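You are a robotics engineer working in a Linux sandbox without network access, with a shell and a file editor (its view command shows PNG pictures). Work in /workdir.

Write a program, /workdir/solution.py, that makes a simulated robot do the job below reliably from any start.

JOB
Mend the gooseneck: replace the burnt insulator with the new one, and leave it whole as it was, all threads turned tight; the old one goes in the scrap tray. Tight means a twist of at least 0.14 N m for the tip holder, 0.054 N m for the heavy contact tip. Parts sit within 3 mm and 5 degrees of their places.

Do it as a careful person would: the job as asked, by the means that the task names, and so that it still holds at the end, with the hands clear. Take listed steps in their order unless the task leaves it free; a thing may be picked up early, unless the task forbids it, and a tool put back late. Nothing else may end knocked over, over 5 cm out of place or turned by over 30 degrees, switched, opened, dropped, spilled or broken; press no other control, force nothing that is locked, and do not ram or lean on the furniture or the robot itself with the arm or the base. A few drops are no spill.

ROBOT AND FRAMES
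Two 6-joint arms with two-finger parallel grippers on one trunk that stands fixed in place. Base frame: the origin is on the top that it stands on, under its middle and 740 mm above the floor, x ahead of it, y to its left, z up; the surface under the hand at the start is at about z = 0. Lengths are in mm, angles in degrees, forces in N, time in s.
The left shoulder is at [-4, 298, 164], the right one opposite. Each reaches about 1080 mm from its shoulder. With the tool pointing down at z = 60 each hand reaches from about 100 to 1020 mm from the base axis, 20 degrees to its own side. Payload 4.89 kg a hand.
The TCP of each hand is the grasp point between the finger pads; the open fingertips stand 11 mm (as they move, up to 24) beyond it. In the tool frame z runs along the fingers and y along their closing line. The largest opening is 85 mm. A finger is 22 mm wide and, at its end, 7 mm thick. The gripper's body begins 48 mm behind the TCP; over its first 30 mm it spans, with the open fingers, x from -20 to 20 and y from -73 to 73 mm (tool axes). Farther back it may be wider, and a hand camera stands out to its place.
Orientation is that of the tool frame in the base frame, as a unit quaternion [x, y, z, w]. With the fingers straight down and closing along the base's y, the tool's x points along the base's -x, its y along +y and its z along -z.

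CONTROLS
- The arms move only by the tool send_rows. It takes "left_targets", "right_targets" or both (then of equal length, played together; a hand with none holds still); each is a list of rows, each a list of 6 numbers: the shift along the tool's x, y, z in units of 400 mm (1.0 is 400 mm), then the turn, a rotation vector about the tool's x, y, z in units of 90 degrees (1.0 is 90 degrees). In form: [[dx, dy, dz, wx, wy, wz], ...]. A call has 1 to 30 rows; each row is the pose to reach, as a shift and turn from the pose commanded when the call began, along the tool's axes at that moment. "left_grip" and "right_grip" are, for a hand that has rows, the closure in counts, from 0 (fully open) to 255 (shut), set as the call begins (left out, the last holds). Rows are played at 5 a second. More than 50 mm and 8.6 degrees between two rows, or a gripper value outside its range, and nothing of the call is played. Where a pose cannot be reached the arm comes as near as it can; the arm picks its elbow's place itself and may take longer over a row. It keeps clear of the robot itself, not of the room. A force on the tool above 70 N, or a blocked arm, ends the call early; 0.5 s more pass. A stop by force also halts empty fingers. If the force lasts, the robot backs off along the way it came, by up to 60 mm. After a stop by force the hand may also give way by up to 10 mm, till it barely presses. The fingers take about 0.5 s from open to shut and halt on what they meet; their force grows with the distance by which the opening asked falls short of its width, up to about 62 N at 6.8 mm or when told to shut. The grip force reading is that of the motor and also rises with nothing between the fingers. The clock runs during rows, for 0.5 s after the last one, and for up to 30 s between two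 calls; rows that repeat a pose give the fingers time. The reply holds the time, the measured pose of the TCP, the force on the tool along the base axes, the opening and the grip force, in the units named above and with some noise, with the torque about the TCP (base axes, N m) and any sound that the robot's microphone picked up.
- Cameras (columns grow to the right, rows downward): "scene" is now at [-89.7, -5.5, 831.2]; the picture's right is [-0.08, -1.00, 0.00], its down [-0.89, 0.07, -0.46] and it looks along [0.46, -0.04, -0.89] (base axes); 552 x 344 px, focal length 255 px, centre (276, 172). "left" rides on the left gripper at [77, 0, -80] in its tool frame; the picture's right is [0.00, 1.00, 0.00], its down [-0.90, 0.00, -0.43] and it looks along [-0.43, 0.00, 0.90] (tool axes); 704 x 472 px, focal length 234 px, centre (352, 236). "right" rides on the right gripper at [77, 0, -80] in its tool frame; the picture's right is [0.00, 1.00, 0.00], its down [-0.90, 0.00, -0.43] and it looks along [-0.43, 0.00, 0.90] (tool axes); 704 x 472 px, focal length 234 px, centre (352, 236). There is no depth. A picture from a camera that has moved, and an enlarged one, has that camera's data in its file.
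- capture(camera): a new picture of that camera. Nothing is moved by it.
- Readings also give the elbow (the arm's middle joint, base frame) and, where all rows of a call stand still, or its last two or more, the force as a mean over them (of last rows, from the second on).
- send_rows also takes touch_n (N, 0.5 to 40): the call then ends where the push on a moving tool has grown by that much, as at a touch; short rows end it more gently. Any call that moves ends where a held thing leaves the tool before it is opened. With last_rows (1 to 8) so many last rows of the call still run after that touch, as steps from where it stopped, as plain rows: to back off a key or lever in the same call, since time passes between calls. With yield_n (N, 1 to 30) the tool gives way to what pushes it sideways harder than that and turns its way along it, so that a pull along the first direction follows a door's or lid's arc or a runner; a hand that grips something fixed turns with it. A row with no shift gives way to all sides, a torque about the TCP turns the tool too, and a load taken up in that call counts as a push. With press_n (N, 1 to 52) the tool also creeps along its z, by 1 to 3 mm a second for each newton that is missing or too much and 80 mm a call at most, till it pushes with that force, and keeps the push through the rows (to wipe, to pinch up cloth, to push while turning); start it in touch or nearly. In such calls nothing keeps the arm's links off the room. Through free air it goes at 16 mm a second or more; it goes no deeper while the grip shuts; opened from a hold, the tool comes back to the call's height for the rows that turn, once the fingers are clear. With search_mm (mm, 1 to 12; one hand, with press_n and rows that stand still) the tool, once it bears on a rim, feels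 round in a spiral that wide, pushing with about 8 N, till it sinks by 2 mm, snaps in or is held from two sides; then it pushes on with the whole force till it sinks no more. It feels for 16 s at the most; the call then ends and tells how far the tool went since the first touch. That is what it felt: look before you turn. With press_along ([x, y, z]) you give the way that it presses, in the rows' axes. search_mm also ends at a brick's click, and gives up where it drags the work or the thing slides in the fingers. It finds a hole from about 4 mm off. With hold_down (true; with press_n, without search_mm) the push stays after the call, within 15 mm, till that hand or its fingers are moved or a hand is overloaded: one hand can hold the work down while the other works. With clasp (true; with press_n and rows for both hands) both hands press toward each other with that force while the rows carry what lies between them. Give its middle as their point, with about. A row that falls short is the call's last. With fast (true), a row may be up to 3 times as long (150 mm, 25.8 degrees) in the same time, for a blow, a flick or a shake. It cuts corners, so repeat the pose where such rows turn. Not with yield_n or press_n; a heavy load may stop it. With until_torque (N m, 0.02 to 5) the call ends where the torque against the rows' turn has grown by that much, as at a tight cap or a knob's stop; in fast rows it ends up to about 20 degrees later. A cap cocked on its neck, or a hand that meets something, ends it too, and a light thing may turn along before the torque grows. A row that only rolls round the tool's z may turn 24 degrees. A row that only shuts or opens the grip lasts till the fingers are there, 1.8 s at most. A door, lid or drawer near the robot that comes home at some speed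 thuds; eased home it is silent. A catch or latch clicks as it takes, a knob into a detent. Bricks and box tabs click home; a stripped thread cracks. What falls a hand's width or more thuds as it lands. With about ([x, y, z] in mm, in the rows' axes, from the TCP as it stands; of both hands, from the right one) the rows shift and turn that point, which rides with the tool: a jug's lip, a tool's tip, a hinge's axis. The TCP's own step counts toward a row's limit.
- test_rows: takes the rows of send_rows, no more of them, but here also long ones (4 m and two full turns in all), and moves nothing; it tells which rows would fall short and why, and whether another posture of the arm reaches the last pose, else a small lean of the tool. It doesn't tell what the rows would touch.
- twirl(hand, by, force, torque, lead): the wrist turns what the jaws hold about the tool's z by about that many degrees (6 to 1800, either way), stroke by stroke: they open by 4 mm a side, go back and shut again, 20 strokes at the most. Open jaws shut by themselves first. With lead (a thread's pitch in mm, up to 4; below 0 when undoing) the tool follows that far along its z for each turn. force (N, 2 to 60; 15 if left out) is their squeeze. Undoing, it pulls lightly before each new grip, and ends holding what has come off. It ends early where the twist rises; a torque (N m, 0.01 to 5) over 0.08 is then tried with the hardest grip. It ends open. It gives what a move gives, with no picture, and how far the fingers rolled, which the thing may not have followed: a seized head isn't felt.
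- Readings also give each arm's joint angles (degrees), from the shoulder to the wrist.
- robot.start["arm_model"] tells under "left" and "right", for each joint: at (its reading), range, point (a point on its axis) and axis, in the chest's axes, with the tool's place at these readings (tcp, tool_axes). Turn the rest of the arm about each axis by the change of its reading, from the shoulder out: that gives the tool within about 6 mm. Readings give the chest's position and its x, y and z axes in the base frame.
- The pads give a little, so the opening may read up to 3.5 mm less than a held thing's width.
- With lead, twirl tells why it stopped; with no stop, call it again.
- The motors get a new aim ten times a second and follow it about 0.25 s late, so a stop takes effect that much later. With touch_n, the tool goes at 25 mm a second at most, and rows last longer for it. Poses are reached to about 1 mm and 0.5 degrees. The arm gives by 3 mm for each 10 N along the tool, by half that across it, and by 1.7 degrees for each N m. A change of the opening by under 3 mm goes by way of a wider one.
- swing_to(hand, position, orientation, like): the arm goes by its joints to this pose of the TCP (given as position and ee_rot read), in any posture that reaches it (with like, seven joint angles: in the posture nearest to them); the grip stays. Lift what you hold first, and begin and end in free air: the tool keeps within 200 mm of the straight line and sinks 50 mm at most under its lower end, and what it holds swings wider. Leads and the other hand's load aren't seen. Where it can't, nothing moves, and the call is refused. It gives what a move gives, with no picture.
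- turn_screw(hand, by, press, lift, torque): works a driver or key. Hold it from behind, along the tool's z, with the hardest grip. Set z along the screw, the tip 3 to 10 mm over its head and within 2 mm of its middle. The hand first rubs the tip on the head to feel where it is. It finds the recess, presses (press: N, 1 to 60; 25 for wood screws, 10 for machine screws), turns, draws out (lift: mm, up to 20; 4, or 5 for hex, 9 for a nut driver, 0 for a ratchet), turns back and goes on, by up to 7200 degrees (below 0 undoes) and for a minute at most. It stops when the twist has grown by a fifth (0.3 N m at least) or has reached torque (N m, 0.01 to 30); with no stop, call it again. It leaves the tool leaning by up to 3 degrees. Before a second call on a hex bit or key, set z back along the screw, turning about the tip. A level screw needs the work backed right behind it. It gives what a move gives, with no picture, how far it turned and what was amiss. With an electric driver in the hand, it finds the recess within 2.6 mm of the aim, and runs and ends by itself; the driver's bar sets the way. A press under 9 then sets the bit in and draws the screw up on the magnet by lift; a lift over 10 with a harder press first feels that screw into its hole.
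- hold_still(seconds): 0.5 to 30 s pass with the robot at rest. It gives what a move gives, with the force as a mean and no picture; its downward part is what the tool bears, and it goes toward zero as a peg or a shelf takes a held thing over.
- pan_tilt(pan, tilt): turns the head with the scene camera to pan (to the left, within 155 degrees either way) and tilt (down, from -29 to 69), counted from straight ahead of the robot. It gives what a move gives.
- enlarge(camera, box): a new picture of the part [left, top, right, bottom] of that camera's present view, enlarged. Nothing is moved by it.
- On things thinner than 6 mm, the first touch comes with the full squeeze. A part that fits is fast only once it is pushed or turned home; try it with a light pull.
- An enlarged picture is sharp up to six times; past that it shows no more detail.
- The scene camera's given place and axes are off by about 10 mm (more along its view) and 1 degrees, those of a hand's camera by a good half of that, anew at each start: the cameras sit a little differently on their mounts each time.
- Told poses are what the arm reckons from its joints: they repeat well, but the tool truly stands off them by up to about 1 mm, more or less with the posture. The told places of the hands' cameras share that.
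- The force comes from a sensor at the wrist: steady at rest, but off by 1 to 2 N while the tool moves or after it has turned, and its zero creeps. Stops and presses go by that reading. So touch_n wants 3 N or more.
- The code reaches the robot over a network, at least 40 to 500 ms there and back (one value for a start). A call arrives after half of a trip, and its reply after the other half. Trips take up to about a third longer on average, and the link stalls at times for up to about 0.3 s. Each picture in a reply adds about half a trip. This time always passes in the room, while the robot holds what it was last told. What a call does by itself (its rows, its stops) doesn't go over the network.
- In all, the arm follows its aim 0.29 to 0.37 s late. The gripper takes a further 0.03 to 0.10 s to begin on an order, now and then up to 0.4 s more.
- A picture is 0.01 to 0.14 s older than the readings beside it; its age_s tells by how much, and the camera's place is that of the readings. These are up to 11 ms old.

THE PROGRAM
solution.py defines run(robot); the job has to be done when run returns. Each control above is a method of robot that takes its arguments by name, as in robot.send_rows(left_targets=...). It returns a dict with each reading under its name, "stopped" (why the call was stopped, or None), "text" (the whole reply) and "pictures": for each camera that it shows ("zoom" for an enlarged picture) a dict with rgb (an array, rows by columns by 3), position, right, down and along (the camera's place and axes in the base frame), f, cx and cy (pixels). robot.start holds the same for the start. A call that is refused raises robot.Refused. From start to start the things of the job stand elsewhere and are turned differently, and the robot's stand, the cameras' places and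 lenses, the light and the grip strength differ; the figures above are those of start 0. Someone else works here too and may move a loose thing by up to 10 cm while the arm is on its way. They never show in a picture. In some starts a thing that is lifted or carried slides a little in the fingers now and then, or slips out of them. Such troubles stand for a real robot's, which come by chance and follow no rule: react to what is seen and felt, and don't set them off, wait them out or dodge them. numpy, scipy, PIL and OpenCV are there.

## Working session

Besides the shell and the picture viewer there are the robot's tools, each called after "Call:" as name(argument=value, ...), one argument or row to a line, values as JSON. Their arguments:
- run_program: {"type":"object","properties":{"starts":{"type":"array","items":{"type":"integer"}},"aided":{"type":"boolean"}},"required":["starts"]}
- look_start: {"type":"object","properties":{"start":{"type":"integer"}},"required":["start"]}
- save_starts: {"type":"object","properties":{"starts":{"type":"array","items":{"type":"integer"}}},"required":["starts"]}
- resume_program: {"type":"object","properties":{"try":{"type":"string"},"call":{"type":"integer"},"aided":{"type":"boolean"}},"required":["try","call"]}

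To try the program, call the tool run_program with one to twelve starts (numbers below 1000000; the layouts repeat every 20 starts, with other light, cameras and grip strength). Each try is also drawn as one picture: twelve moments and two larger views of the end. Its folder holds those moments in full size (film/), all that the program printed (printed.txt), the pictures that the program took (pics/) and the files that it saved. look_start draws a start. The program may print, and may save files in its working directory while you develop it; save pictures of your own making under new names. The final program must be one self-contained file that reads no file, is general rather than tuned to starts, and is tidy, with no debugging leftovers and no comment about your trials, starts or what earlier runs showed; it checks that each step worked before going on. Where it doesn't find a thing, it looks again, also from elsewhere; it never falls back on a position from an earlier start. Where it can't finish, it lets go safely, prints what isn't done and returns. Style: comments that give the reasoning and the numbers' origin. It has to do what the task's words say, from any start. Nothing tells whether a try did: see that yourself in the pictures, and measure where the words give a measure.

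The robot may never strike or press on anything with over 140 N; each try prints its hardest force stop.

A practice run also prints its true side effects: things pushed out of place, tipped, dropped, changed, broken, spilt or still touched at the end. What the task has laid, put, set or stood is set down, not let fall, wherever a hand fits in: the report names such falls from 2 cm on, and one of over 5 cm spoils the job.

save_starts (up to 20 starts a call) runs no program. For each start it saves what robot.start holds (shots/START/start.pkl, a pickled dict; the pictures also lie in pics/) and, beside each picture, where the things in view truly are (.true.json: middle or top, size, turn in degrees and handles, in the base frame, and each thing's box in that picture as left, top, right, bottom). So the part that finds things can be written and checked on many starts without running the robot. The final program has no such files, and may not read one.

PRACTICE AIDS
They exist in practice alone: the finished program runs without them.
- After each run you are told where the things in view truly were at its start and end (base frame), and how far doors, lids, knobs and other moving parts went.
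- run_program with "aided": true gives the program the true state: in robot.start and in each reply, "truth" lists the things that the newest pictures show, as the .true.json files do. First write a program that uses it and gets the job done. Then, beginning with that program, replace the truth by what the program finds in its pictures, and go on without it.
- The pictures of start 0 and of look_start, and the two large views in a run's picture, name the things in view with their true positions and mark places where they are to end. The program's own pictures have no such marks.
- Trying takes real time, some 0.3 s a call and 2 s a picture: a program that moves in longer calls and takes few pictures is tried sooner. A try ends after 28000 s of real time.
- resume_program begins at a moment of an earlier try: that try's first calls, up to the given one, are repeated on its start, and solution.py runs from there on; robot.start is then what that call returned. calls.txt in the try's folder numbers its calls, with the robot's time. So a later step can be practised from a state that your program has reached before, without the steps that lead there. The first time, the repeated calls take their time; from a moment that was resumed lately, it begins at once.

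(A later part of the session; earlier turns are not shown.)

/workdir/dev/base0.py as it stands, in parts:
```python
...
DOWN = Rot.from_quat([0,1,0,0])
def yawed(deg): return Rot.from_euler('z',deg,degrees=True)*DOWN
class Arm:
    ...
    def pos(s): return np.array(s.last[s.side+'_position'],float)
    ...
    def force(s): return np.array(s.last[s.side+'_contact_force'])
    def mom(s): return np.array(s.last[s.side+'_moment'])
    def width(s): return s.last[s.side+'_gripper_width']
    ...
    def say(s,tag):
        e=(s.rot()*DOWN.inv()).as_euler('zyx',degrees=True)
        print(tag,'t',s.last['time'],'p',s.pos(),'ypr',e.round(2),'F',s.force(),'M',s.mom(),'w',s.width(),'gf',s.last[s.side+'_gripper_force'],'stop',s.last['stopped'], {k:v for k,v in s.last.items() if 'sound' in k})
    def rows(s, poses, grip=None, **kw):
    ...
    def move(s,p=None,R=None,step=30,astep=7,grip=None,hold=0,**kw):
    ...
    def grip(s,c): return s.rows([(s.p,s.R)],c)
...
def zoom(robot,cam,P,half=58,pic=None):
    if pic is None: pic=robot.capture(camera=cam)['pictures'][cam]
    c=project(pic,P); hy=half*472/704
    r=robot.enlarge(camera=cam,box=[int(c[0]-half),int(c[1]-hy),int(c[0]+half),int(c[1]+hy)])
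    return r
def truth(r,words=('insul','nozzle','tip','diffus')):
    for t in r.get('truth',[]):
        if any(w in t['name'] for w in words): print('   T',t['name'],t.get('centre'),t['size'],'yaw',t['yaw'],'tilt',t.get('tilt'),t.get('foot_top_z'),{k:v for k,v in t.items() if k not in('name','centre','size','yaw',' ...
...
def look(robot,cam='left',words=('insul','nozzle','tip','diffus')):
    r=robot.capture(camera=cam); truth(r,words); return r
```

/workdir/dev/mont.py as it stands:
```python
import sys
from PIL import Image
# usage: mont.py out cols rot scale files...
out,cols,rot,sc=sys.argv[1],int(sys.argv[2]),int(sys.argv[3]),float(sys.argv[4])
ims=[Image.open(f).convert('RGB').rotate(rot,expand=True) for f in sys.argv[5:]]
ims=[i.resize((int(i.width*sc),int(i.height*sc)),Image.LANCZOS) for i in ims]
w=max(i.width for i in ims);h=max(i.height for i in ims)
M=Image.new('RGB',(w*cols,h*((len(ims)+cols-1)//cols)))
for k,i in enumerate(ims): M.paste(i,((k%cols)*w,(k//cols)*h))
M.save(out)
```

View /workdir/pics/a.png

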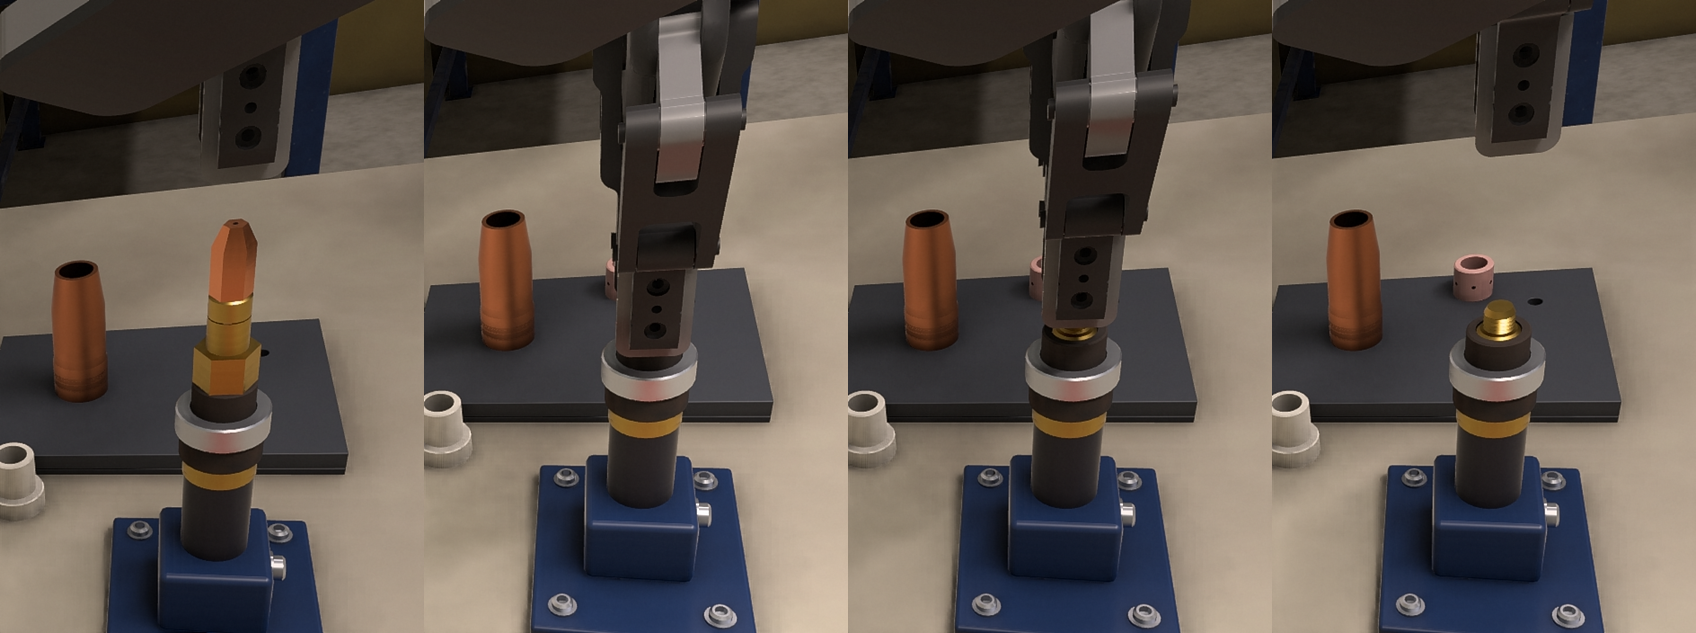

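```bash
cd /workdir; grep -n " 99.2 \| 100.8 " runs/004_start0/calls.txt
cat >> dev/base0.py <<'EOF'
def mz(A,n=4,sec=0.5):
    v=[]
    for i in range(n):
        A.last=A.r.hold_still(seconds=sec); v.append(A.mom()[2])
    return v
def snd(r):
    return [l for l in r['text'].split('\n') if not l.startswith(('left','right','chest','head','time'))]
EOF
cat > dev/e4.py <<'EOF'
def run(robot):
    L=Arm(robot,'left'); A=Arm(robot,'right'); A.R=DOWN
    N=np.array([300.3,-100,0.]); A.p=N+[0,0,143]
    print(mz(A,8,0.5)); print(mz(A,8,3)); print(A.last['text'])
    v=[]
    for i in range(8):
        A.move(hold=5); v.append(A.mom()[2])
    print(v)
    for k in range(1,9):
        A.move(None,yawed(-k),hold=2); s=snd(A.last); print(k,mz(A,3,1),s)
    look(robot,words=('tip',))
    A.move(None,yawed(-7));A.grip(170); A.move(N+[0,0,177],DOWN,hold=2)
    A.move(None,yawed(-5),hold=2)
    A.grip(255); A.say('tip'); print(mz(A,3,1))
    for k in list(range(6,20,1))+list(range(20,100,4)):
        A.move(None,yawed(-k),hold=2); s=snd(A.last); print(k,mz(A,3,1),A.width(),s,end=' ')
        if k%4==0:
            print([(t['name'],t['yaw']) for t in robot.capture(camera='left')['truth'] if 'tip' in t['name']],end='')
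        print()
EOF
cat dev/base0.py dev/e4.py > solution.py
```

```text
55:55 99.2 s send_rows
56:56 100.8 s send_rows
```

Call:
resume_program(
  try="004_start0",
  call=56,
  aided=true,
)

```text
start 0: the program ran to its end; ended at 487 s after 224 calls; force stops 0; side effects: neck tip is still touched; picture: runs/005_start0/film.png
truly, at the start (base frame, mm): new insulator middle [387.0, -167.0, 16.0], turned -149.0 degrees; nozzle seat ring middle [300.0, -100.0, 101.0], turned -90.0 degrees; heavy contact tip middle [300.0, -100.0, 159.0], turned -90.0 degrees; long nozzle middle [300.0, -100.0, 142.0], turned -90.0 degrees; burnt insulator middle [300.0, -100.0, 101.0], turned -90.0 degrees; neck scrap top [300.0, 40.0, 4.0], turned -90.0 degrees; leaflet middle [593.0, -201.0, 133.0], turned -98.0 degrees; knurled nut middle [500.0, 195.0, 8.0], turned -90.0 degrees; rubber spacer middle [445.0, 195.0, 6.0], turned -90.0 degrees; scrap tray middle [300.0, 40.0, 13.0], turned -90.0 degrees
truly, at the end (base frame, mm): new insulator middle [387.0, -167.0, 16.0], turned -149.0 degrees; nozzle seat ring middle [300.0, -100.0, 101.0], turned -90.0 degrees; gas diffuser middle [300.0, -290.0, 23.0], turned -90.0 degrees; tip holder middle [300.0, -100.0, 134.0], turned -112.0 degrees; heavy contact tip middle [300.0, -100.0, 159.0], turned -112.0 degrees; long nozzle middle [360.0, -250.0, 49.0], turned -86.0 degrees; burnt insulator middle [300.0, -100.0, 101.0], turned -90.0 degrees; neck scrap top [300.0, 40.0, 4.0], turned -90.0 degrees; scrap tray middle [300.0, 40.0, 13.0], turned -90.0 degrees; parts board middle [325.0, -250.0, 7.0], turned -90.0 degrees; rubber spacer middle [445.0, 195.0, 6.0], turned -90.0 degrees; fan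 guard middle [315.0, 275.0, 9.0], turned -90.0 degrees; rubber spacer middle [445.0, 250.0, 6.0], turned -90.0 degrees; knurled nut middle [500.0, 195.0, 8.0], turned -90.0 degrees; leaflet middle [593.0, -201.0, 133.0], turned -98.0 degrees; knurled nut middle [500.0, 250.0, 8.0], turned -90.0 degrees
.float64(0.2), np.float64(0.19), np.float64(0.16)] 11.7 [] 
20 [np.float64(0.23), np.float64(0.22), np.float64(0.2)] 11.7 [] [('tip holder', -107.0), ('heavy contact tip', -107.0)]
24 [np.float64(0.29), np.float64(0.21), np.float64(0.2)] 12.1 [] [('tip holder', -108.0), ('heavy contact tip', -108.0)]
28 [np.float64(0.28), np.float64(0.22), np.float64(0.21)] 12.1 [] [('tip holder', -108.0), ('heavy contact tip', -109.0)]
32 [np.float64(0.24), np.float64(0.2), np.float64(0.19)] 12.5 [] [('tip holder', -109.0), ('heavy contact tip', -109.0)]
36 [np.float64(0.24), np.float64(0.18), np.float64(0.19)] 12.5 [] [('tip holder', -110.0), ('heavy contact tip', -110.0)]
40 [np.float64(0.24), np.float64(0.23), np.float64(0.16)] 12.9 [] [('tip holder', -110.0), ('heavy contact tip', -110.0)]
44 [np.float64(0.17), np.float64(0.15), np.float64(0.18)] 12.9 [] [('tip holder', -110.0), ('heavy contact tip', -110.0)]
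48 [np.float64(0.16), np.float64(0.15), np.float64(0.13)] 12.9 [] [('tip holder', -110.0), ('heavy contact tip', -110.0)]
52 [np.float64(0.13), np.float64(0.11), np.float64(0.1)] 12.9 [] [('tip holder', -110.0), ('heavy contact tip', -110.0)]
56 [np.float64(0.07), np.float64(0.06), np.float64(0.04)] 12.9 [] [('tip holder', -110.0), ('heavy contact tip', -110.0)]
60 [np.float64(0.03), np.float64(0.02), np.float64(0.01)] 12.9 [] [('tip holder', -110.0), ('heavy contact tip', -110.0)]
64 [np.float64(-0.01), np.float64(-0.02), np.float64(-0.03)] 12.5 [] [('tip holder', -110.0), ('heavy contact tip', -110.0)]
68 [np.float64(-0.08), np.float64(-0.08), np.float64(-0.06)] 11.7 [] [('tip holder', -110.0), ('heavy contact tip', -101.0)]
72 [np.float64(0.06), np.float64(0.04), np.float64(0.04)] 11.3 [] [('tip holder', -110.0), ('heavy contact tip', -102.0)]
76 [np.float64(0.06), np.float64(0.05), np.float64(0.04)] 11.3 [] [('tip holder', -110.0), ('heavy contact tip', -106.0)]
80 [np.float64(0.1), np.float64(0.1), np.float64(0.08)] 11.3 [] [('tip holder', -110.0), ('heavy contact tip', -110.0)]
84 [np.float64(0.27), np.float64(0.24), np.float64(0.24)] 11.7 [] [('tip holder', -110.0), ('heavy contact tip', -110.0)]
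88 [np.float64(0.31), np.float64(0.26), np.float64(0.24)] 12.1 [] [('tip holder', -111.0), ('heavy contact tip', -111.0)]
92 [np.float64(0.32), np.float64(0.25), np.float64(0.25)] 12.1 [] [('tip holder', -112.0), ('heavy contact tip', -112.0)]
96 [np.float64(0.34), np.float64(0.28), np.float64(0.21)] 12.5 [] [('tip holder', -112.0), ('heavy contact tip', -112.0)]
```

```bash
cd /workdir; grep -v "^left\|^chest\|^head" runs/005_start0/printed.txt | head -45| cut -c1-170
```

```text
[np.float64(0.01), np.float64(0.02), np.float64(0.01), np.float64(0.01), np.float64(0.02), np.float64(0.02), np.float64(0.02), np.float64(0.01)]
[np.float64(0.02), np.float64(0.01), np.float64(0.01), np.float64(0.01), np.float64(0.02), np.float64(0.02), np.float64(0.02), np.float64(0.02)]
time: 142.5
right_position: [300.1, -100.0, 142.9]
right_ee_rot: [0.0, 1.0, 0.0, 0.0]
right_contact_force: [-0.1, -1.0, 0.2]
right_mean force: [-0.14, -1.08, 0.19]
right_moment: [0.06, -0.04, 0.02]
right_gripper_width: 17.6
right_gripper_force: 61.8
right_joint angles: [33.6, -8.1, 0.0, 128.8, 120.6, 90.0, 33.5]
right_elbow: [6.0, -446.9, 585.1]
[np.float64(0.02), np.float64(0.01), np.float64(0.02), np.float64(0.01), np.float64(0.02), np.float64(0.02), np.float64(0.01), np.float64(0.01)]
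1 [np.float64(0.06), np.float64(0.05), np.float64(0.04)] []
2 [np.float64(0.06), np.float64(0.05), np.float64(0.05)] []
3 [np.float64(0.07), np.float64(0.06), np.float64(0.06)] []
4 [np.float64(0.08), np.float64(0.07), np.float64(0.06)] []
5 [np.float64(0.11), np.float64(0.09), np.float64(0.07)] []
6 [np.float64(0.09), np.float64(0.08), np.float64(0.07)] []
7 [np.float64(0.16), np.float64(0.01), np.float64(0.13)] []
8 [np.float64(0.05), np.float64(0.16), np.float64(0.0)] []
   T tip holder [300.0, -100.0, 134.0] [18.0, 20.0, 34.0] yaw -97.0 tilt 0 [117.0, 151.0] {}
   T heavy contact tip [300.0, -100.0, 159.0] [11.0, 13.0, 31.0] yaw -97.0 tilt 0 [144.0, 175.0] {}
tip t 225.3 p [ 300.  -100.1  176.7] ypr [-4.81 -0.12  0.11] F [-0.3  0.7  0.1] M [ 0.   -0.08  0.01] w 11.3 gf 61.9 stop None {}
[np.float64(0.0), np.float64(-0.01), np.float64(-0.01)]
6 [np.float64(0.05), np.float64(0.03), np.float64(0.02)] 11.3 [] 
7 [np.float64(0.05), np.float64(0.04), np.float64(0.03)] 11.3 [] 
8 [np.float64(0.06), np.float64(0.06), np.float64(0.06)] 11.3 [] [('tip holder', -98.0), ('heavy contact tip', -98.0)]
9 [np.float64(0.08), np.float64(0.06), np.float64(0.06)] 11.3 [] 
10 [np.float64(0.09), np.float64(0.08), np.float64(0.08)] 11.3 [] 
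11 [np.float64(0.1), np.float64(0.09), np.float64(0.09)] 11.3 [] 
12 [np.float64(0.12), np.float64(0.09), np.float64(0.09)] 11.3 [] [('tip holder', -100.0), ('heavy contact tip', -100.0)]
13 [np.float64(0.13), np.float64(0.11), np.float64(0.11)] 11.7 [] 
14 [np.float64(0.12), np.float64(0.1), np.float64(0.1)] 11.7 [] 
15 [np.float64(0.14), np.float64(0.11), np.float64(0.12)] 11.7 [] 
16 [np.float64(0.15), np.float64(0.12), np.float64(0.13)] 11.7 [] [('tip holder', -103.0), ('heavy contact tip', -103.0)]
17 [np.float64(0.17), np.float64(0.15), np.float64(0.15)] 11.7 [] 
18 [np.float64(0.19), np.float64(0.21), np.float64(0.18)] 11.7 [] 
19 [np.float64(0.2), np.float64(0.19), np.float64(0.16)] 11.7 [] 
20 [np.float64(0.23), np.float64(0.22), np.float64(0.2)] 11.7 [] [('tip holder', -107.0), ('heavy contact tip', -107.0)]
24 [np.float64(0.29), np.float64(0.21), np.float64(0.2)] 12.1 [] [('tip holder', -108.0), ('heavy contact tip', -108.0)]
28 [np.float64(0.28), np.float64(0.22), np.float64(0.21)] 12.1 [] [('tip holder', -108.0), ('heavy contact tip', -109.0)]
32 [np.float64(0.24), np.float64(0.2), np.float64(0.19)] 12.5 [] [('tip holder', -109.0), ('heavy contact tip', -109.0)]
36 [np.float64(0.24), np.float64(0.18), np.float64(0.19)] 12.5 [] [('tip holder', -110.0), ('heavy contact tip', -110.0)]
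40 [np.float64(0.24), np.float64(0.23), np.float64(0.16)] 12.9 [] [('tip holder', -110.0), ('heavy contact tip', -110.0)]
```

```bash
cd /workdir; sed -i 's/v.append(A.mom()\[2\])/v.append(float(A.mom()[2]))/' dev/base0.py
cat >> dev/base0.py <<'EOF'
def yaws(robot,cam='left'):
    return [(t['name'][:5],t['yaw'],t['centre'][2],t['tilt']) for t in robot.capture(camera=cam)['truth'] if 'tip' in t['name']]
EOF
cat > dev/e5.py <<'EOF'
def run(robot):
    L=Arm(robot,'left'); A=Arm(robot,'right'); A.R=DOWN
    N=np.array([300.3,-100,0.]); A.p=N+[0,0,143]
    for k in list(range(2,24,2))+list(range(20,-12,-3))+list(range(-8,60,4))+list(range(52,-12,-6)):
        A.move(None,yawed(-k)); s=snd(A.last); print(k,A.mom()[2],mz(A,2,.5),A.force()[2],A.width(),s,end=' ')
        if k%4==0: print(yaws(robot),end='')
        print()
EOF
cat dev/base0.py dev/e5.py > solution.py
```

```text
(no output)
```

Call:
resume_program(
  try="004_start0",
  call=56,
  aided=true,
)

```text
start 0: the program ran to its end; ended at 314 s after 181 calls; force stops 0; side effects: neck holder is still touched; picture: runs/006_start0/film.png
truly, at the start (base frame, mm): new insulator middle [387.0, -167.0, 16.0], turned -149.0 degrees; nozzle seat ring middle [300.0, -100.0, 101.0], turned -90.0 degrees; heavy contact tip middle [300.0, -100.0, 159.0], turned -90.0 degrees; long nozzle middle [300.0, -100.0, 142.0], turned -90.0 degrees; burnt insulator middle [300.0, -100.0, 101.0], turned -90.0 degrees; neck scrap top [300.0, 40.0, 4.0], turned -90.0 degrees; leaflet middle [593.0, -201.0, 133.0], turned -98.0 degrees; knurled nut middle [500.0, 195.0, 8.0], turned -90.0 degrees; rubber spacer middle [445.0, 195.0, 6.0], turned -90.0 degrees; scrap tray middle [300.0, 40.0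, 13.0], turned -90.0 degrees
truly, at the end (base frame, mm): new insulator middle [387.0, -167.0, 16.0], turned -149.0 degrees; nozzle seat ring middle [300.0, -100.0, 101.0], turned -90.0 degrees; gas diffuser middle [300.0, -290.0, 23.0], turned -90.0 degrees; tip holder middle [300.0, -100.0, 134.0], turned -83.0 degrees; heavy contact tip middle [300.0, -100.0, 159.0], turned -83.0 degrees; long nozzle middle [360.0, -250.0, 49.0], turned -86.0 degrees; burnt insulator middle [300.0, -100.0, 101.0], turned -90.0 degrees; neck scrap top [300.0, 40.0, 4.0], turned -90.0 degrees; scrap tray middle [300.0, 40.0, 13.0], turned -90.0 degrees; parts board middle [325.0, -250.0, 7.0], turned -90.0 degrees; rubber spacer middle [445.0, 195.0, 6.0], turned -90.0 degrees; fan guard middle [315.0, 275.0, 9.0], turned -90.0 degrees; rubber spacer middle [445.0, 250.0, 6.0], turned -90.0 degrees; leaflet middle [593.0, -201.0, 133.0], turned -98.0 degrees; knurled nut middle [500.0, 195.0, 8.0], turned -90.0 degrees; knurled nut middle [500.0, 250.0, 8.0], turned -90.0 degrees
01] 0.2 17.6 [] 
-1 -0.12 [-0.05, -0.02] 0.1 17.6 [] 
-4 -0.08 [-0.04, -0.03] -0.1 17.6 [] [('tip h', -87.0, 134.0, 0), ('heavy', -87.0, 159.0, 0)]
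-7 -0.05 [-0.02, -0.02] -0.2 17.6 [] 
-10 -0.02 [-0.01, 0.0] -0.4 17.6 [] 
-8 0.05 [0.03, 0.02] 0.0 17.6 [] [('tip h', -83.0, 134.0, 0), ('heavy', -83.0, 159.0, 0)]
-4 0.07 [0.02, 0.03] -0.5 17.6 [] [('tip h', -86.0, 134.0, 0), ('heavy', -86.0, 159.0, 0)]
0 0.13 [0.06, 0.04] 0.3 17.6 [] [('tip h', -90.0, 134.0, 0), ('heavy', -90.0, 159.0, 0)]
4 0.21 [0.12, 0.0] 0.6 17.6 [] [('tip h', -94.0, 134.0, 0), ('heavy', -94.0, 159.0, 0)]
8 0.34 [0.17, 0.06] 1.8 17.6 [] [('tip h', -98.0, 134.0, 0), ('heavy', -98.0, 159.0, 0)]
12 0.41 [0.14, 0.09] 0.1 17.6 [] [('tip h', -101.0, 134.0, 0), ('heavy', -101.0, 159.0, 0)]
16 0.54 [0.28, 0.2] 0.3 17.6 [] [('tip h', -104.0, 134.0, 0), ('heavy', -104.0, 159.0, 0)]
20 0.68 [0.4, 0.29] 0.2 17.9 [] [('tip h', -108.0, 134.0, 0), ('heavy', -108.0, 159.0, 0)]
24 0.81 [0.57, 0.47] 2.9 17.9 [] [('tip h', -110.0, 134.0, 0), ('heavy', -110.0, 159.0, 0)]
28 0.87 [0.51, 0.46] 3.3 18.3 [] [('tip h', -112.0, 134.0, 0), ('heavy', -112.0, 159.0, 0)]
32 0.74 [0.49, 0.44] 0.4 18.7 [] [('tip h', -113.0, 134.0, 0), ('heavy', -113.0, 159.0, 0)]
36 0.7 [0.41, 0.34] 0.7 19.1 [] [('tip h', -113.0, 134.0, 0), ('heavy', -113.0, 159.0, 0)]
40 0.59 [0.37, 0.3] 0.6 19.5 [] [('tip h', -114.0, 134.0, 0), ('heavy', -114.0, 159.0, 0)]
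44 0.56 [0.32, 0.28] 0.9 19.9 [] [('tip h', -114.0, 134.0, 0), ('heavy', -114.0, 159.0, 0)]
48 0.44 [0.23, 0.21] 0.6 19.9 [] [('tip h', -114.0, 134.0, 0), ('heavy', -114.0, 159.0, 0)]
52 0.38 [0.15, 0.15] 1.7 20.3 [] [('tip h', -114.0, 134.0, 0), ('heavy', -114.0, 159.0, 0)]
56 0.2 [0.1, 0.03] 1.0 20.3 [] [('tip h', -114.0, 134.0, 0), ('heavy', -114.0, 159.0, 0)]
52 -0.25 [-0.09, 0.02] 0.7 20.3 [] [('tip h', -114.0, 134.0, 0), ('heavy', -114.0, 159.0, 0)]
46 -0.12 [0.02, 0.15] 0.8 19.9 [] 
40 0.0 [0.13, 0.2] 0.8 19.5 [] [('tip h', -114.0, 134.0, 0), ('heavy', -114.0, 159.0, 0)]
34 0.17 [0.22, 0.33] 0.8 18.7 [] 
28 0.32 [0.5, 0.48] 0.5 17.9 [] [('tip h', -115.0, 134.0, 0), ('heavy', -115.0, 159.0, 0)]
22 -0.58 [-0.35, -0.27] 0.3 17.6 [] 
16 -0.66 [-0.39, -0.47] 0.5 17.9 [] [('tip h', -109.0, 134.0, 0), ('heavy', -109.0, 159.0, 0)]
10 -0.28 [-0.16, -0.21] 0.1 17.6 [] 
4 -0.23 [-0.14, -0.03] 0.5 17.6 [] [('tip h', -95.0, 134.0, 0), ('heavy', -95.0, 159.0, 0)]
-2 0.0 [0.0, -0.05] 0.3 17.6 [] 
-8 -0.04 [-0.01, -0.02] -0.5 17.6 [] [('tip h', -83.0, 134.0, 0), ('heavy', -83.0, 159.0, 0)]
```

```bash
cd /workdir; cat runs/006_start0/printed.txt | head -28| cut -c1-170
```

```text
2 0.17 [0.09, 0.07] 0.5 17.6 [] 
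4 0.2 [0.1, 0.09] 0.0 17.6 [] [('tip h', -94.0, 134.0, 0), ('heavy', -94.0, 159.0, 0)]
6 0.25 [0.17, 0.1] 0.2 17.6 [] 
8 0.28 [0.25, 0.17] 1.0 17.6 [] [('tip h', -98.0, 134.0, 0), ('heavy', -98.0, 159.0, 0)]
10 0.36 [0.14, 0.09] 2.9 17.6 [] 
12 0.43 [0.22, 0.09] 1.9 17.6 [] [('tip h', -101.0, 134.0, 0), ('heavy', -101.0, 159.0, 0)]
14 0.41 [0.26, 0.21] 0.5 17.6 [] 
16 0.54 [0.24, 0.18] 3.2 17.6 [] [('tip h', -105.0, 134.0, 0), ('heavy', -105.0, 159.0, 0)]
18 0.59 [0.39, 0.28] 0.8 17.9 [] 
20 0.68 [0.4, 0.29] 3.5 17.9 [] [('tip h', -108.0, 134.0, 0), ('heavy', -108.0, 159.0, 0)]
22 0.72 [0.44, 0.37] 3.5 17.9 [] 
20 -0.07 [0.01, 0.17] 0.5 17.6 [] [('tip h', -109.0, 134.0, 0), ('heavy', -109.0, 159.0, 0)]
17 -0.46 [-0.17, -0.11] 0.4 17.6 [] 
14 -0.51 [-0.15, -0.24] 0.1 17.6 [] 
11 -0.38 [-0.28, -0.15] 0.5 17.6 [] 
8 -0.2 [-0.11, -0.22] 0.4 17.6 [] [('tip h', -99.0, 134.0, 0), ('heavy', -99.0, 159.0, 0)]
5 -0.17 [-0.11, -0.1] 0.2 17.6 [] 
2 -0.09 [-0.03, 0.01] 0.2 17.6 [] 
-1 -0.12 [-0.05, -0.02] 0.1 17.6 [] 
-4 -0.08 [-0.04, -0.03] -0.1 17.6 [] [('tip h', -87.0, 134.0, 0), ('heavy', -87.0, 159.0, 0)]
-7 -0.05 [-0.02, -0.02] -0.2 17.6 [] 
-10 -0.02 [-0.01, 0.0] -0.4 17.6 [] 
-8 0.05 [0.03, 0.02] 0.0 17.6 [] [('tip h', -83.0, 134.0, 0), ('heavy', -83.0, 159.0, 0)]
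-4 0.07 [0.02, 0.03] -0.5 17.6 [] [('tip h', -86.0, 134.0, 0), ('heavy', -86.0, 159.0, 0)]
0 0.13 [0.06, 0.04] 0.3 17.6 [] [('tip h', -90.0, 134.0, 0), ('heavy', -90.0, 159.0, 0)]
4 0.21 [0.12, 0.0] 0.6 17.6 [] [('tip h', -94.0, 134.0, 0), ('heavy', -94.0, 159.0, 0)]
8 0.34 [0.17, 0.06] 1.8 17.6 [] [('tip h', -98.0, 134.0, 0), ('heavy', -98.0, 159.0, 0)]
12 0.41 [0.14, 0.09] 0.1 17.6 [] [('tip h', -101.0, 134.0, 0), ('heavy', -101.0, 159.0, 0)]
```

```bash
cd /workdir; cat >> dev/base0.py <<'EOF'
def yaw_of(R): return (R*DOWN.inv()).as_euler('zyx',degrees=True)[0]
def roll(A,deg,dz=0,step=23,**kw):
    n=int(np.ceil(abs(deg)/step))
    return A.rows([(A.p+[0,0,dz*k/n],Rot.from_euler('z',deg*k/n,degrees=True)*A.R) for k in range(1,n+1)],**kw)
EOF
cat > dev/e6.py <<'EOF'
import time
def run(robot):
    t0=time.time()
    L=Arm(robot,'left'); A=Arm(robot,'right'); A.R=DOWN
    N=np.array([300.3,-100,0.]); A.p=N+[0,0,143]
    lp=robot.capture(camera='left')['pictures']['left']
    print('cap',time.time()-t0)
    roll(A,120); A.say('120'); print(A.last['right_joint angles'])
    for k in range(8):
        A.grip(175); roll(A,-180); A.grip(255); A.say('grip')
        roll(A,180,0.75); A.say('turned')
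        A.move(A.p+[0,0,2],hold=1); A.say('pull')
        if A.p[2]-A.pos()[2]<0.6: break
        A.move(A.p-[0,0,2])
        print(time.time()-t0)
    print(yaws(robot))
    roll(A,-120)
    A.move(N+[0,0,175]); A.move([320,-220,175]); A.move([320,-220,50],hold=2); A.move([320,-220,30],step=1,touch_n=3); A.say('down')
    A.grip(150); A.move([320,-220,175],grip=130); A.move(N+[0,0,175]); A.move(N+[0,0,121],hold=2); A.grip(175); A.say('ring')
    A.move(N+[0,0,125],step=1); A.say('ring up');A.move(N+[0,0,170],step=5,touch_n=10)
    truth(zoom(robot,'left',N+[0,0,130],58,lp),('ring',))
    zoom(robot,'right',N+[0,0,135])
    A.move([275,-230,170]); A.move([275,-230,50],hold=2); A.move([275,-230,30],step=1,touch_n=3); A.say('down')
    A.grip(130); A.move([275,-230,175]);A.move(N+[0,0,175]); A.move(N+[0,0,123],hold=2); A.grip(210); A.say('burnt')
    for k in range(3):
        A.move(A.p+[0,0,2],hold=1); A.say('pull')
    A.move(N+[0,0,175],step=5,touch_n=20)
    truth(zoom(robot,'left',N+[0,0,120],68,lp),('burnt',))
    zoom(robot,'right',N+[0,0,135])
    print(time.time()-t0)
EOF
cat dev/base0.py dev/e6.py > solution.py
```

```text
(no output)
```

Call:
resume_program(
  try="004_start0",
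  call=56,
  aided=true,
)

```text
start 0: the program ran to its end; ended at 219 s after 68 calls; force stops 0; side effects: neck burnt is still touched; picture: runs/007_start0/film.png
truly, at the start (base frame, mm): new insulator middle [387.0, -167.0, 16.0], turned -149.0 degrees; nozzle seat ring middle [300.0, -100.0, 101.0], turned -90.0 degrees; heavy contact tip middle [300.0, -100.0, 159.0], turned -90.0 degrees; long nozzle middle [300.0, -100.0, 142.0], turned -90.0 degrees; burnt insulator middle [300.0, -100.0, 101.0], turned -90.0 degrees; neck scrap top [300.0, 40.0, 4.0], turned -90.0 degrees; leaflet middle [593.0, -201.0, 133.0], turned -98.0 degrees; knurled nut middle [500.0, 195.0, 8.0], turned -90.0 degrees; rubber spacer middle [445.0, 195.0, 6.0], turned -90.0 degrees; scrap tray middle [300.0, 40.0, 13.0], turned -90.0 degrees
truly, at the end (base frame, mm): new insulator middle [387.0, -167.0, 16.0], turned -149.0 degrees; nozzle seat ring middle [275.0, -231.0, 18.0], turned -83.0 degrees; gas diffuser middle [300.0, -290.0, 23.0], turned -90.0 degrees; tip holder middle [319.0, -220.0, 30.0], turned -90.0 degrees; heavy contact tip middle [319.0, -220.0, 56.0], turned -90.0 degrees; long nozzle middle [360.0, -250.0, 49.0], turned -86.0 degrees; burnt insulator middle [300.0, -101.0, 153.0], turned -90.0 degrees; neck scrap top [300.0, 40.0, 4.0], turned -90.0 degrees; scrap tray middle [300.0, 40.0, 13.0], turned -90.0 degrees; parts board middle [325.0, -250.0, 7.0], turned -90.0 degrees; rubber spacer middle [445.0, 195.0, 6.0], turned -90.0 degrees; fan guard middle [315.0, 275.0, 9.0], turned -90.0 degrees; rubber spacer middle [445.0, 250.0, 6.0], turned -90.0 degrees; knurled nut middle [500.0, 195.0, 8.0], turned -90.0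 degrees; leaflet middle [593.0, -201.0, 133.0], turned -98.0 degrees; knurled nut middle [500.0, 250.0, 8.0], turned -90.0 degrees
297974
grip t 151.7 p [299.7 -99.9 146.4] ypr [-59.84   0.11  -0.2 ] F [-2.1 -0.7  1.7] M [ 0.05 -0.16  0.01] w 17.6 gf 61.5 stop None {}
turned t 154.3 p [ 299.9 -100.4  147.2] ypr [ 1.199e+02 -6.000e-02  1.000e-01] F [ 2.2 -0.3 -2.5] M [-0.06  0.33 -0.03] w 17.6 gf 61.9 stop None {}
pull t 155.7 p [ 299.9 -100.4  147.3] ypr [ 1.2e+02 -6.0e-02  1.0e-01] F [ 2.9  0.1 -8.6] M [-0.01  0.37 -0.01] w 17.6 gf 62.3 stop None {}
53.612776041030884
grip t 162.2 p [ 300.  -100.4  147.2] ypr [-6.01e+01 -4.00e-02 -1.60e-01] F [-1.3  0.1  2.2] M [ 0.04 -0.2   0.02] w 17.6 gf 61.6 stop None {}
turned t 164.8 p [ 299.8 -100.   147.5] ypr [ 1.2025e+02 -1.1000e-01  2.0000e-01] F [ 1.4  0.2 -2.1] M [-0.01  0.34 -0.01] w 17.6 gf 61.7 stop None {}
pull t 166.2 p [ 299.6 -100.   149.8] ypr [120.1   -0.21   0.14] F [ 2.  -0.5 -3.1] M [-0.01  0.38 -0.01] w 17.6 gf 61.8 stop None {}
[('tip h', 30.0, 141.0, 0), ('heavy', 30.0, 166.0, 0)]
down t 178.0 p [ 319.6 -219.5   39.1] ypr [-0.11 -0.23 -0.11] F [0.1 0.3 0. ] M [-0.02 -0.02 -0.02] w 17.6 gf 61.6 stop stopped in row 13 (right hand): the force on the tool changed by as much as was asked; the commanded pose now lies on the row's line, as far along as the tool got {}
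ring t 186.7 p [ 300.2 -100.4  121.1] ypr [-0.11  0.   -0.  ] F [-0.2  0.2 -0.3] M [-0.03 -0.02 -0.01] w 30.8 gf 29.7 stop None {}
ring up t 188.5 p [ 300.1 -100.8  125.4] ypr [-0.11  0.   -0.  ] F [-0.3 -0.1 -0.4] M [ 0.   -0.05 -0.01] w 30.8 gf 29.9 stop None {}
   T nozzle seat ring [300.0, -101.0, 150.0] [31.0, 31.0, 10.0] yaw -90.0 tilt 0 [145.0, 155.0] {}
down t 201.1 p [ 275.7 -230.4   37.9] ypr [-0.11  0.   -0.  ] F [0.  0.2 0.8] M [-0.02 -0.03  0.  ] w 30.8 gf 28.2 stop stopped in row 15 (right hand): the force on the tool changed by as much as was asked; the commanded pose now lies on the row's line, as far along as the tool got {}
burnt t 210.3 p [ 299.5 -100.4  123.1] ypr [-0.11  0.   -0.  ] F [0.3 0.1 0.6] M [-0.02  0.05  0.01] w 20.7 gf 36.3 stop None {}
pull t 211.7 p [ 299.4 -100.5  124.8] ypr [-0.11  0.   -0.  ] F [ 0.2 -0.2 -0.2] M [ 0.02  0.04 -0.01] w 20.7 gf 36.6 stop None {}
pull t 213.1 p [ 299.3 -100.4  127.1] ypr [-0.11  0.   -0.  ] F [ 0.1 -0.3  0. ] M [ 0.02  0.02 -0.01] w 20.7 gf 36.5 stop None {}
pull t 214.4 p [ 299.3 -100.4  128.8] ypr [-0.11  0.   -0.  ] F [ 0.2 -0.1  0. ] M [0.01 0.04 0.  ] w 20.7 gf 36.3 stop None {}
   T burnt insulator [300.0, -101.0, 153.0] [28.0, 28.0, 32.0] yaw -90.0 tilt 0 [137.0, 169.0] {}
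119.41818809509277
```

```bash
cd /workdir; cat runs/007_start0/printed.txt | head -28| cut -c1-120;  P=runs/007_start0/pics; python3 dev/mont.py pics/a.png 2 0 1 $(ls $P/*zoom.png | tail -4)
```

```text
cap 1.197340488433838
120 t 103.5 p [299.5 -99.7 143.4] ypr [120.1   0.   -0. ] F [ 1.8 -0.6 -2.5] M [ 0.01  0.42 -0.04] w 17.6 gf 61.4 stop N
[33.6, -8.2, 0.0, 128.8, 120.5, 90.0, -86.4]
grip t 109.2 p [299.6 -99.7 143.3] ypr [-60.26   0.12  -0.2 ] F [-1.3 -0.2  1.3] M [ 0.06 -0.22  0.01] w 17.6 gf 61.6 st
turned t 111.8 p [ 300.  -100.4  144.1] ypr [ 1.2e+02 -6.0e-02  1.0e-01] F [ 2.6 -0.6 -2. ] M [ 0.01  0.41 -0.02] w 17.6
pull t 113.2 p [ 300.  -100.4  144.1] ypr [ 1.2e+02 -6.0e-02  1.0e-01] F [ 3.   0.3 -8.3] M [-0.04  0.38  0.  ] w 17.6 g
15.264706373214722
grip t 119.7 p [ 300.1 -100.4  144. ] ypr [-60.    -0.1   -0.06] F [-0.6  0.6  2.1] M [ 0.   -0.18  0.02] w 17.6 gf 60.7
turned t 122.3 p [299.7 -99.4 144.7] ypr [1.1984e+02 1.0000e-01 6.0000e-02] F [ 1.1 -0.8 -2.4] M [ 0.02  0.35 -0.04] w 1
pull t 123.7 p [299.7 -99.4 144.7] ypr [1.1984e+02 1.0000e-01 6.0000e-02] F [ 2.3 -0.2 -9. ] M [0.04 0.31 0.  ] w 17.6 g
25.941177368164062
grip t 130.6 p [299.7 -99.6 144.5] ypr [-6.01e+01 -6.00e-02  1.00e-01] F [0.  0.4 2.1] M [ 0.07 -0.18  0.02] w 17.6 gf 6
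turned t 133.2 p [ 300.  -100.2  145.2] ypr [ 1.201e+02  1.100e-01 -2.000e-01] F [ 2.2 -0.2 -2.6] M [-0.07  0.37 -0.03] 
pull t 134.6 p [ 300.  -100.2  145.2] ypr [ 1.201e+02  1.100e-01 -2.000e-01] F [ 2.5  0.4 -9.1] M [-0.05  0.31  0.  ] w 
36.50586748123169
grip t 141.2 p [ 300.  -100.3  145.7] ypr [-6.01e+01  6.00e-02 -1.00e-01] F [-1.1 -0.1  1.2] M [ 0.08 -0.21  0.02] w 17.
turned t 143.8 p [299.6 -99.9 146.4] ypr [119.9   0.   -0. ] F [ 1.2 -0.6 -2.7] M [-0.01  0.37 -0.03] w 17.6 gf 61.4 sto
pull t 145.2 p [299.6 -99.9 146.4] ypr [119.9   0.   -0. ] F [ 2.3  0.  -9.2] M [ 0.01  0.32 -0.02] w 17.6 gf 61.4 stop 
44.865926027297974
grip t 151.7 p [299.7 -99.9 146.4] ypr [-59.84   0.11  -0.2 ] F [-2.1 -0.7  1.7] M [ 0.05 -0.16  0.01] w 17.6 gf 61.5 st
turned t 154.3 p [ 299.9 -100.4  147.2] ypr [ 1.199e+02 -6.000e-02  1.000e-01] F [ 2.2 -0.3 -2.5] M [-0.06  0.33 -0.03] 
pull t 155.7 p [ 299.9 -100.4  147.3] ypr [ 1.2e+02 -6.0e-02  1.0e-01] F [ 2.9  0.1 -8.6] M [-0.01  0.37 -0.01] w 17.6 g
53.612776041030884
grip t 162.2 p [ 300.  -100.4  147.2] ypr [-6.01e+01 -4.00e-02 -1.60e-01] F [-1.3  0.1  2.2] M [ 0.04 -0.2   0.02] w 17.
turned t 164.8 p [ 299.8 -100.   147.5] ypr [ 1.2025e+02 -1.1000e-01  2.0000e-01] F [ 1.4  0.2 -2.1] M [-0.01  0.34 -0.0
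pull t 166.2 p [ 299.6 -100.   149.8] ypr [120.1   -0.21   0.14] F [ 2.  -0.5 -3.1] M [-0.01  0.38 -0.01] w 17.6 gf 61.8
[('tip h', 30.0, 141.0, 0), ('heavy', 30.0, 166.0, 0)]
down t 178.0 p [ 319.6 -219.5   39.1] ypr [-0.11 -0.23 -0.11] F [0.1 0.3 0. ] M [-0.02 -0.02 -0.02] w 17.6 gf 61.6 stop 
```

View /workdir/pics/a.png

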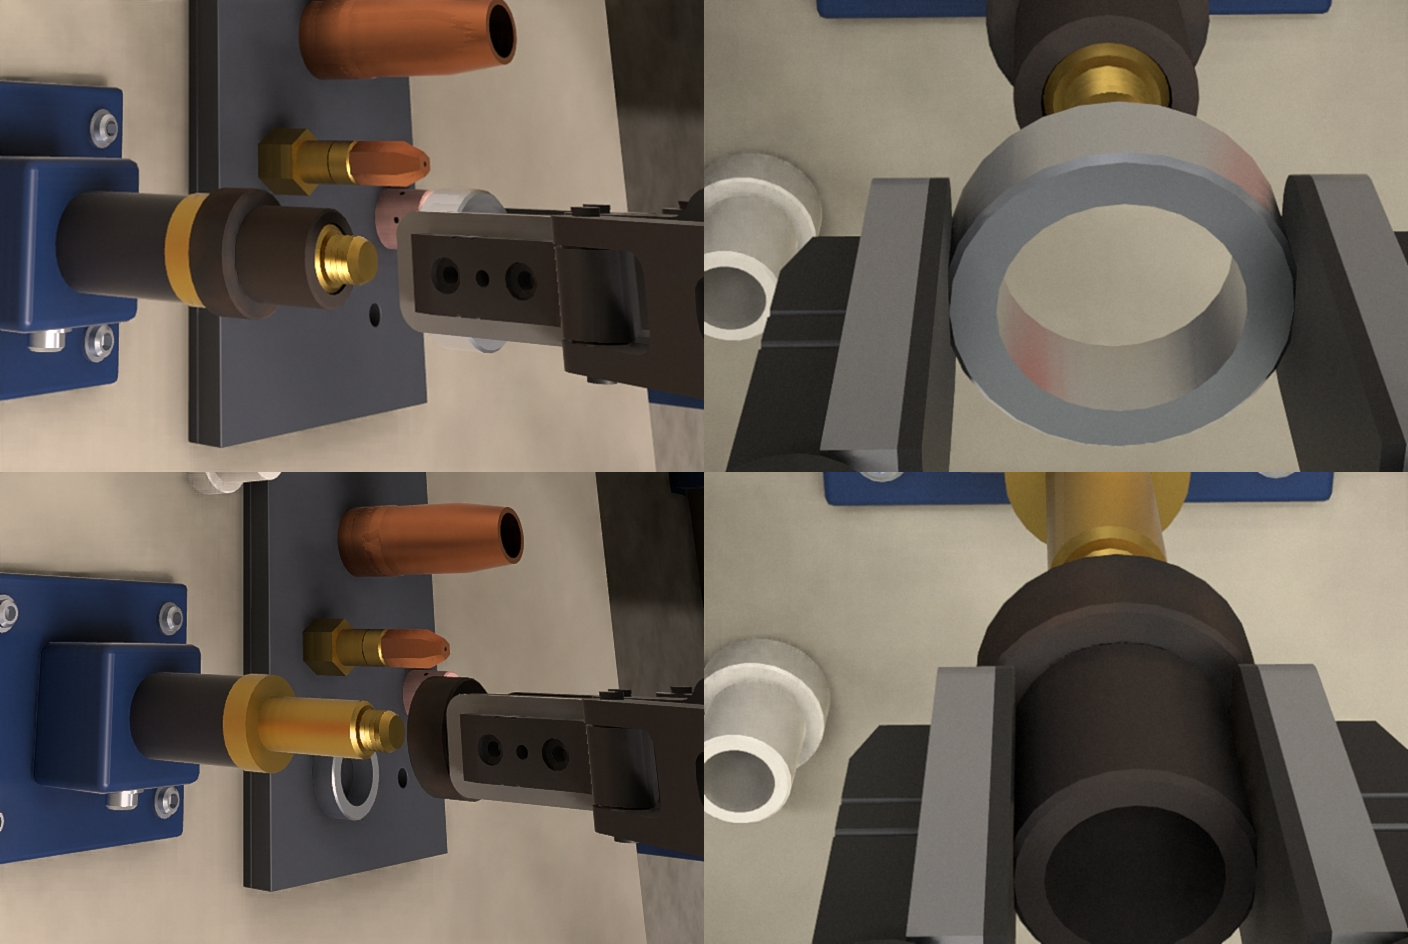

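```bash
cd /workdir; tail -1 runs/007_start0/calls.txt; cat >> dev/base0.py <<'EOF'
def fine(A,p,R=None,tol=0.15,n=4,**kw):
    p=np.array(p,float); A.move(p,R,**kw)
    for i in range(n):
        e=p-A.pos()
        if np.linalg.norm(e[:2])<tol: break
        A.move(A.p+e*0.8)
    print('   fine',i,(A.pos()-p).round(2))
def play(A,tag):
    p=A.p.copy(); o=[]
    for d in ([1.8,0,0],[-1.8,0,0],[0,0,0],[0,1.8,0],[0,-1.8,0],[0,0,0]):
        A.move(p+d); o.append((A.pos()[:2].tolist(),A.force()[:2].tolist()))
    print('play',tag,o)
EOF
sed -i "s/'stop',s.last\['stopped'\], {k:v for k,v in s.last.items() if 'sound' in k})/(s.last['stopped'] or '')[:70], *[(k,v) for k,v in s.last.items() if 'sound' in k or 'hear' in k])/; s/^DOWN = /np.set_printoptions(suppress=True)\nDOWN = /" dev/base0.py
cat > dev/e7.py <<'EOF'
def run(robot):
    L=Arm(robot,'left'); A=Arm(robot,'right')
    N=np.array([299.9,-100,0.]); A.p=np.array([300.3,-100,175]); A.R=DOWN
    lp=robot.capture(camera='left')['pictures']['left']
    L.move(L.p+[0,150,60])
    A.move([300,40,175]); A.move([300,40,50]); A.move([300,40,30],step=1.5,touch_n=3); A.say('scrap'); A.grip(150); A.move([300,40,175])
    A.move([387,-167,175],grip=130); L.move(L.p-[0,150,60]); fine(A,[387,-167,38]); A.grip(220); A.say('new')
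    A.move([387,-167,175]); fine(A,N+[0,0,168]); A.move(A.p+[0,0,-25],step=2,touch_n=4); A.say('ins'); play(A,'ins')
    A.move(A.p+[0,0,-25],step=2,touch_n=4); A.say('ins'); A.grip(130); A.move(A.p+[0,0,50])
    A.move([275.5,-230.5,175]); fine(A,[275.5,-230.5,38.5]); A.grip(190); A.move(A.p+[0,0,130]); fine(A,N+[0,0,155])
    A.move(A.p+[0,0,-25],step=2,touch_n=4); A.say('ring'); play(A,'ring')
    A.move(A.p+[0,0,-25],step=2,touch_n=4); A.say('ring'); A.grip(130); A.move(A.p+[0,0,50])
    A.move([319.5,-219.5,175]); fine(A,[319.5,-219.5,39]); A.grip(255); A.move(A.p+[0,0,130]); A.move(N+[0,0,160]); roll(A,120); fine(A,N+[0,0,156])
    A.move(A.p+[0,0,-15],step=1,touch_n=4); A.say('holder'); print(yaws(robot))
    for k in range(8):
        A.move(A.p+[0,0,-0.5]);
        roll(A,-240,-0.9,step=15,until_torque=0.12); A.say('turned')
        if A.last['stopped']: break
        A.move(A.p+[0,0,3],hold=1); A.say('pull'); A.move(A.p-[0,0,2.5])
        A.grip(175); roll(A,240); A.grip(255)
    print(yaws(robot))
    for k in range(12):
        roll(A,-2); A.say('tight')
        if A.mom()[2]>0.25: break
    print(yaws(robot))
    A.grip(150); A.move(N+[0,0,220]); A.move([300.3,-289.8,220],DOWN); fine(A,[300.3,-289.8,39.6]); A.grip(220); A.move(A.p+[0,0,180]); fine(A,N+[0,0,210])
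    A.move(A.p+[0,0,-45],step=2,touch_n=4); A.say('diff'); play(A,'diff')
    A.move(A.p+[0,0,-25],step=2,touch_n=4); A.say('diff'); A.grip(130); A.move(A.p+[0,0,80])
    A.move([360,-250,230]); fine(A,[360,-250,58]); A.grip(255); A.move(A.p+[0,0,180]); fine(A,N+[0,0,230])
    A.move(A.p+[0,0,-48],step=2,touch_n=4); A.say('noz'); play(A,'noz')
    A.move(A.p+[0,0,-45],step=2,touch_n=4); A.say('noz')
    for k in range(10):
        A.move(A.p+[0,0,-2]); A.say('push')
        if A.force()[2]>35: break
    A.move(A.pos()); A.grip(100); A.move(A.p+[0,0,80]); look(robot)
EOF
cat dev/base0.py dev/e7.py > solution.py
```

```text
124 218.8 s enlarge
```

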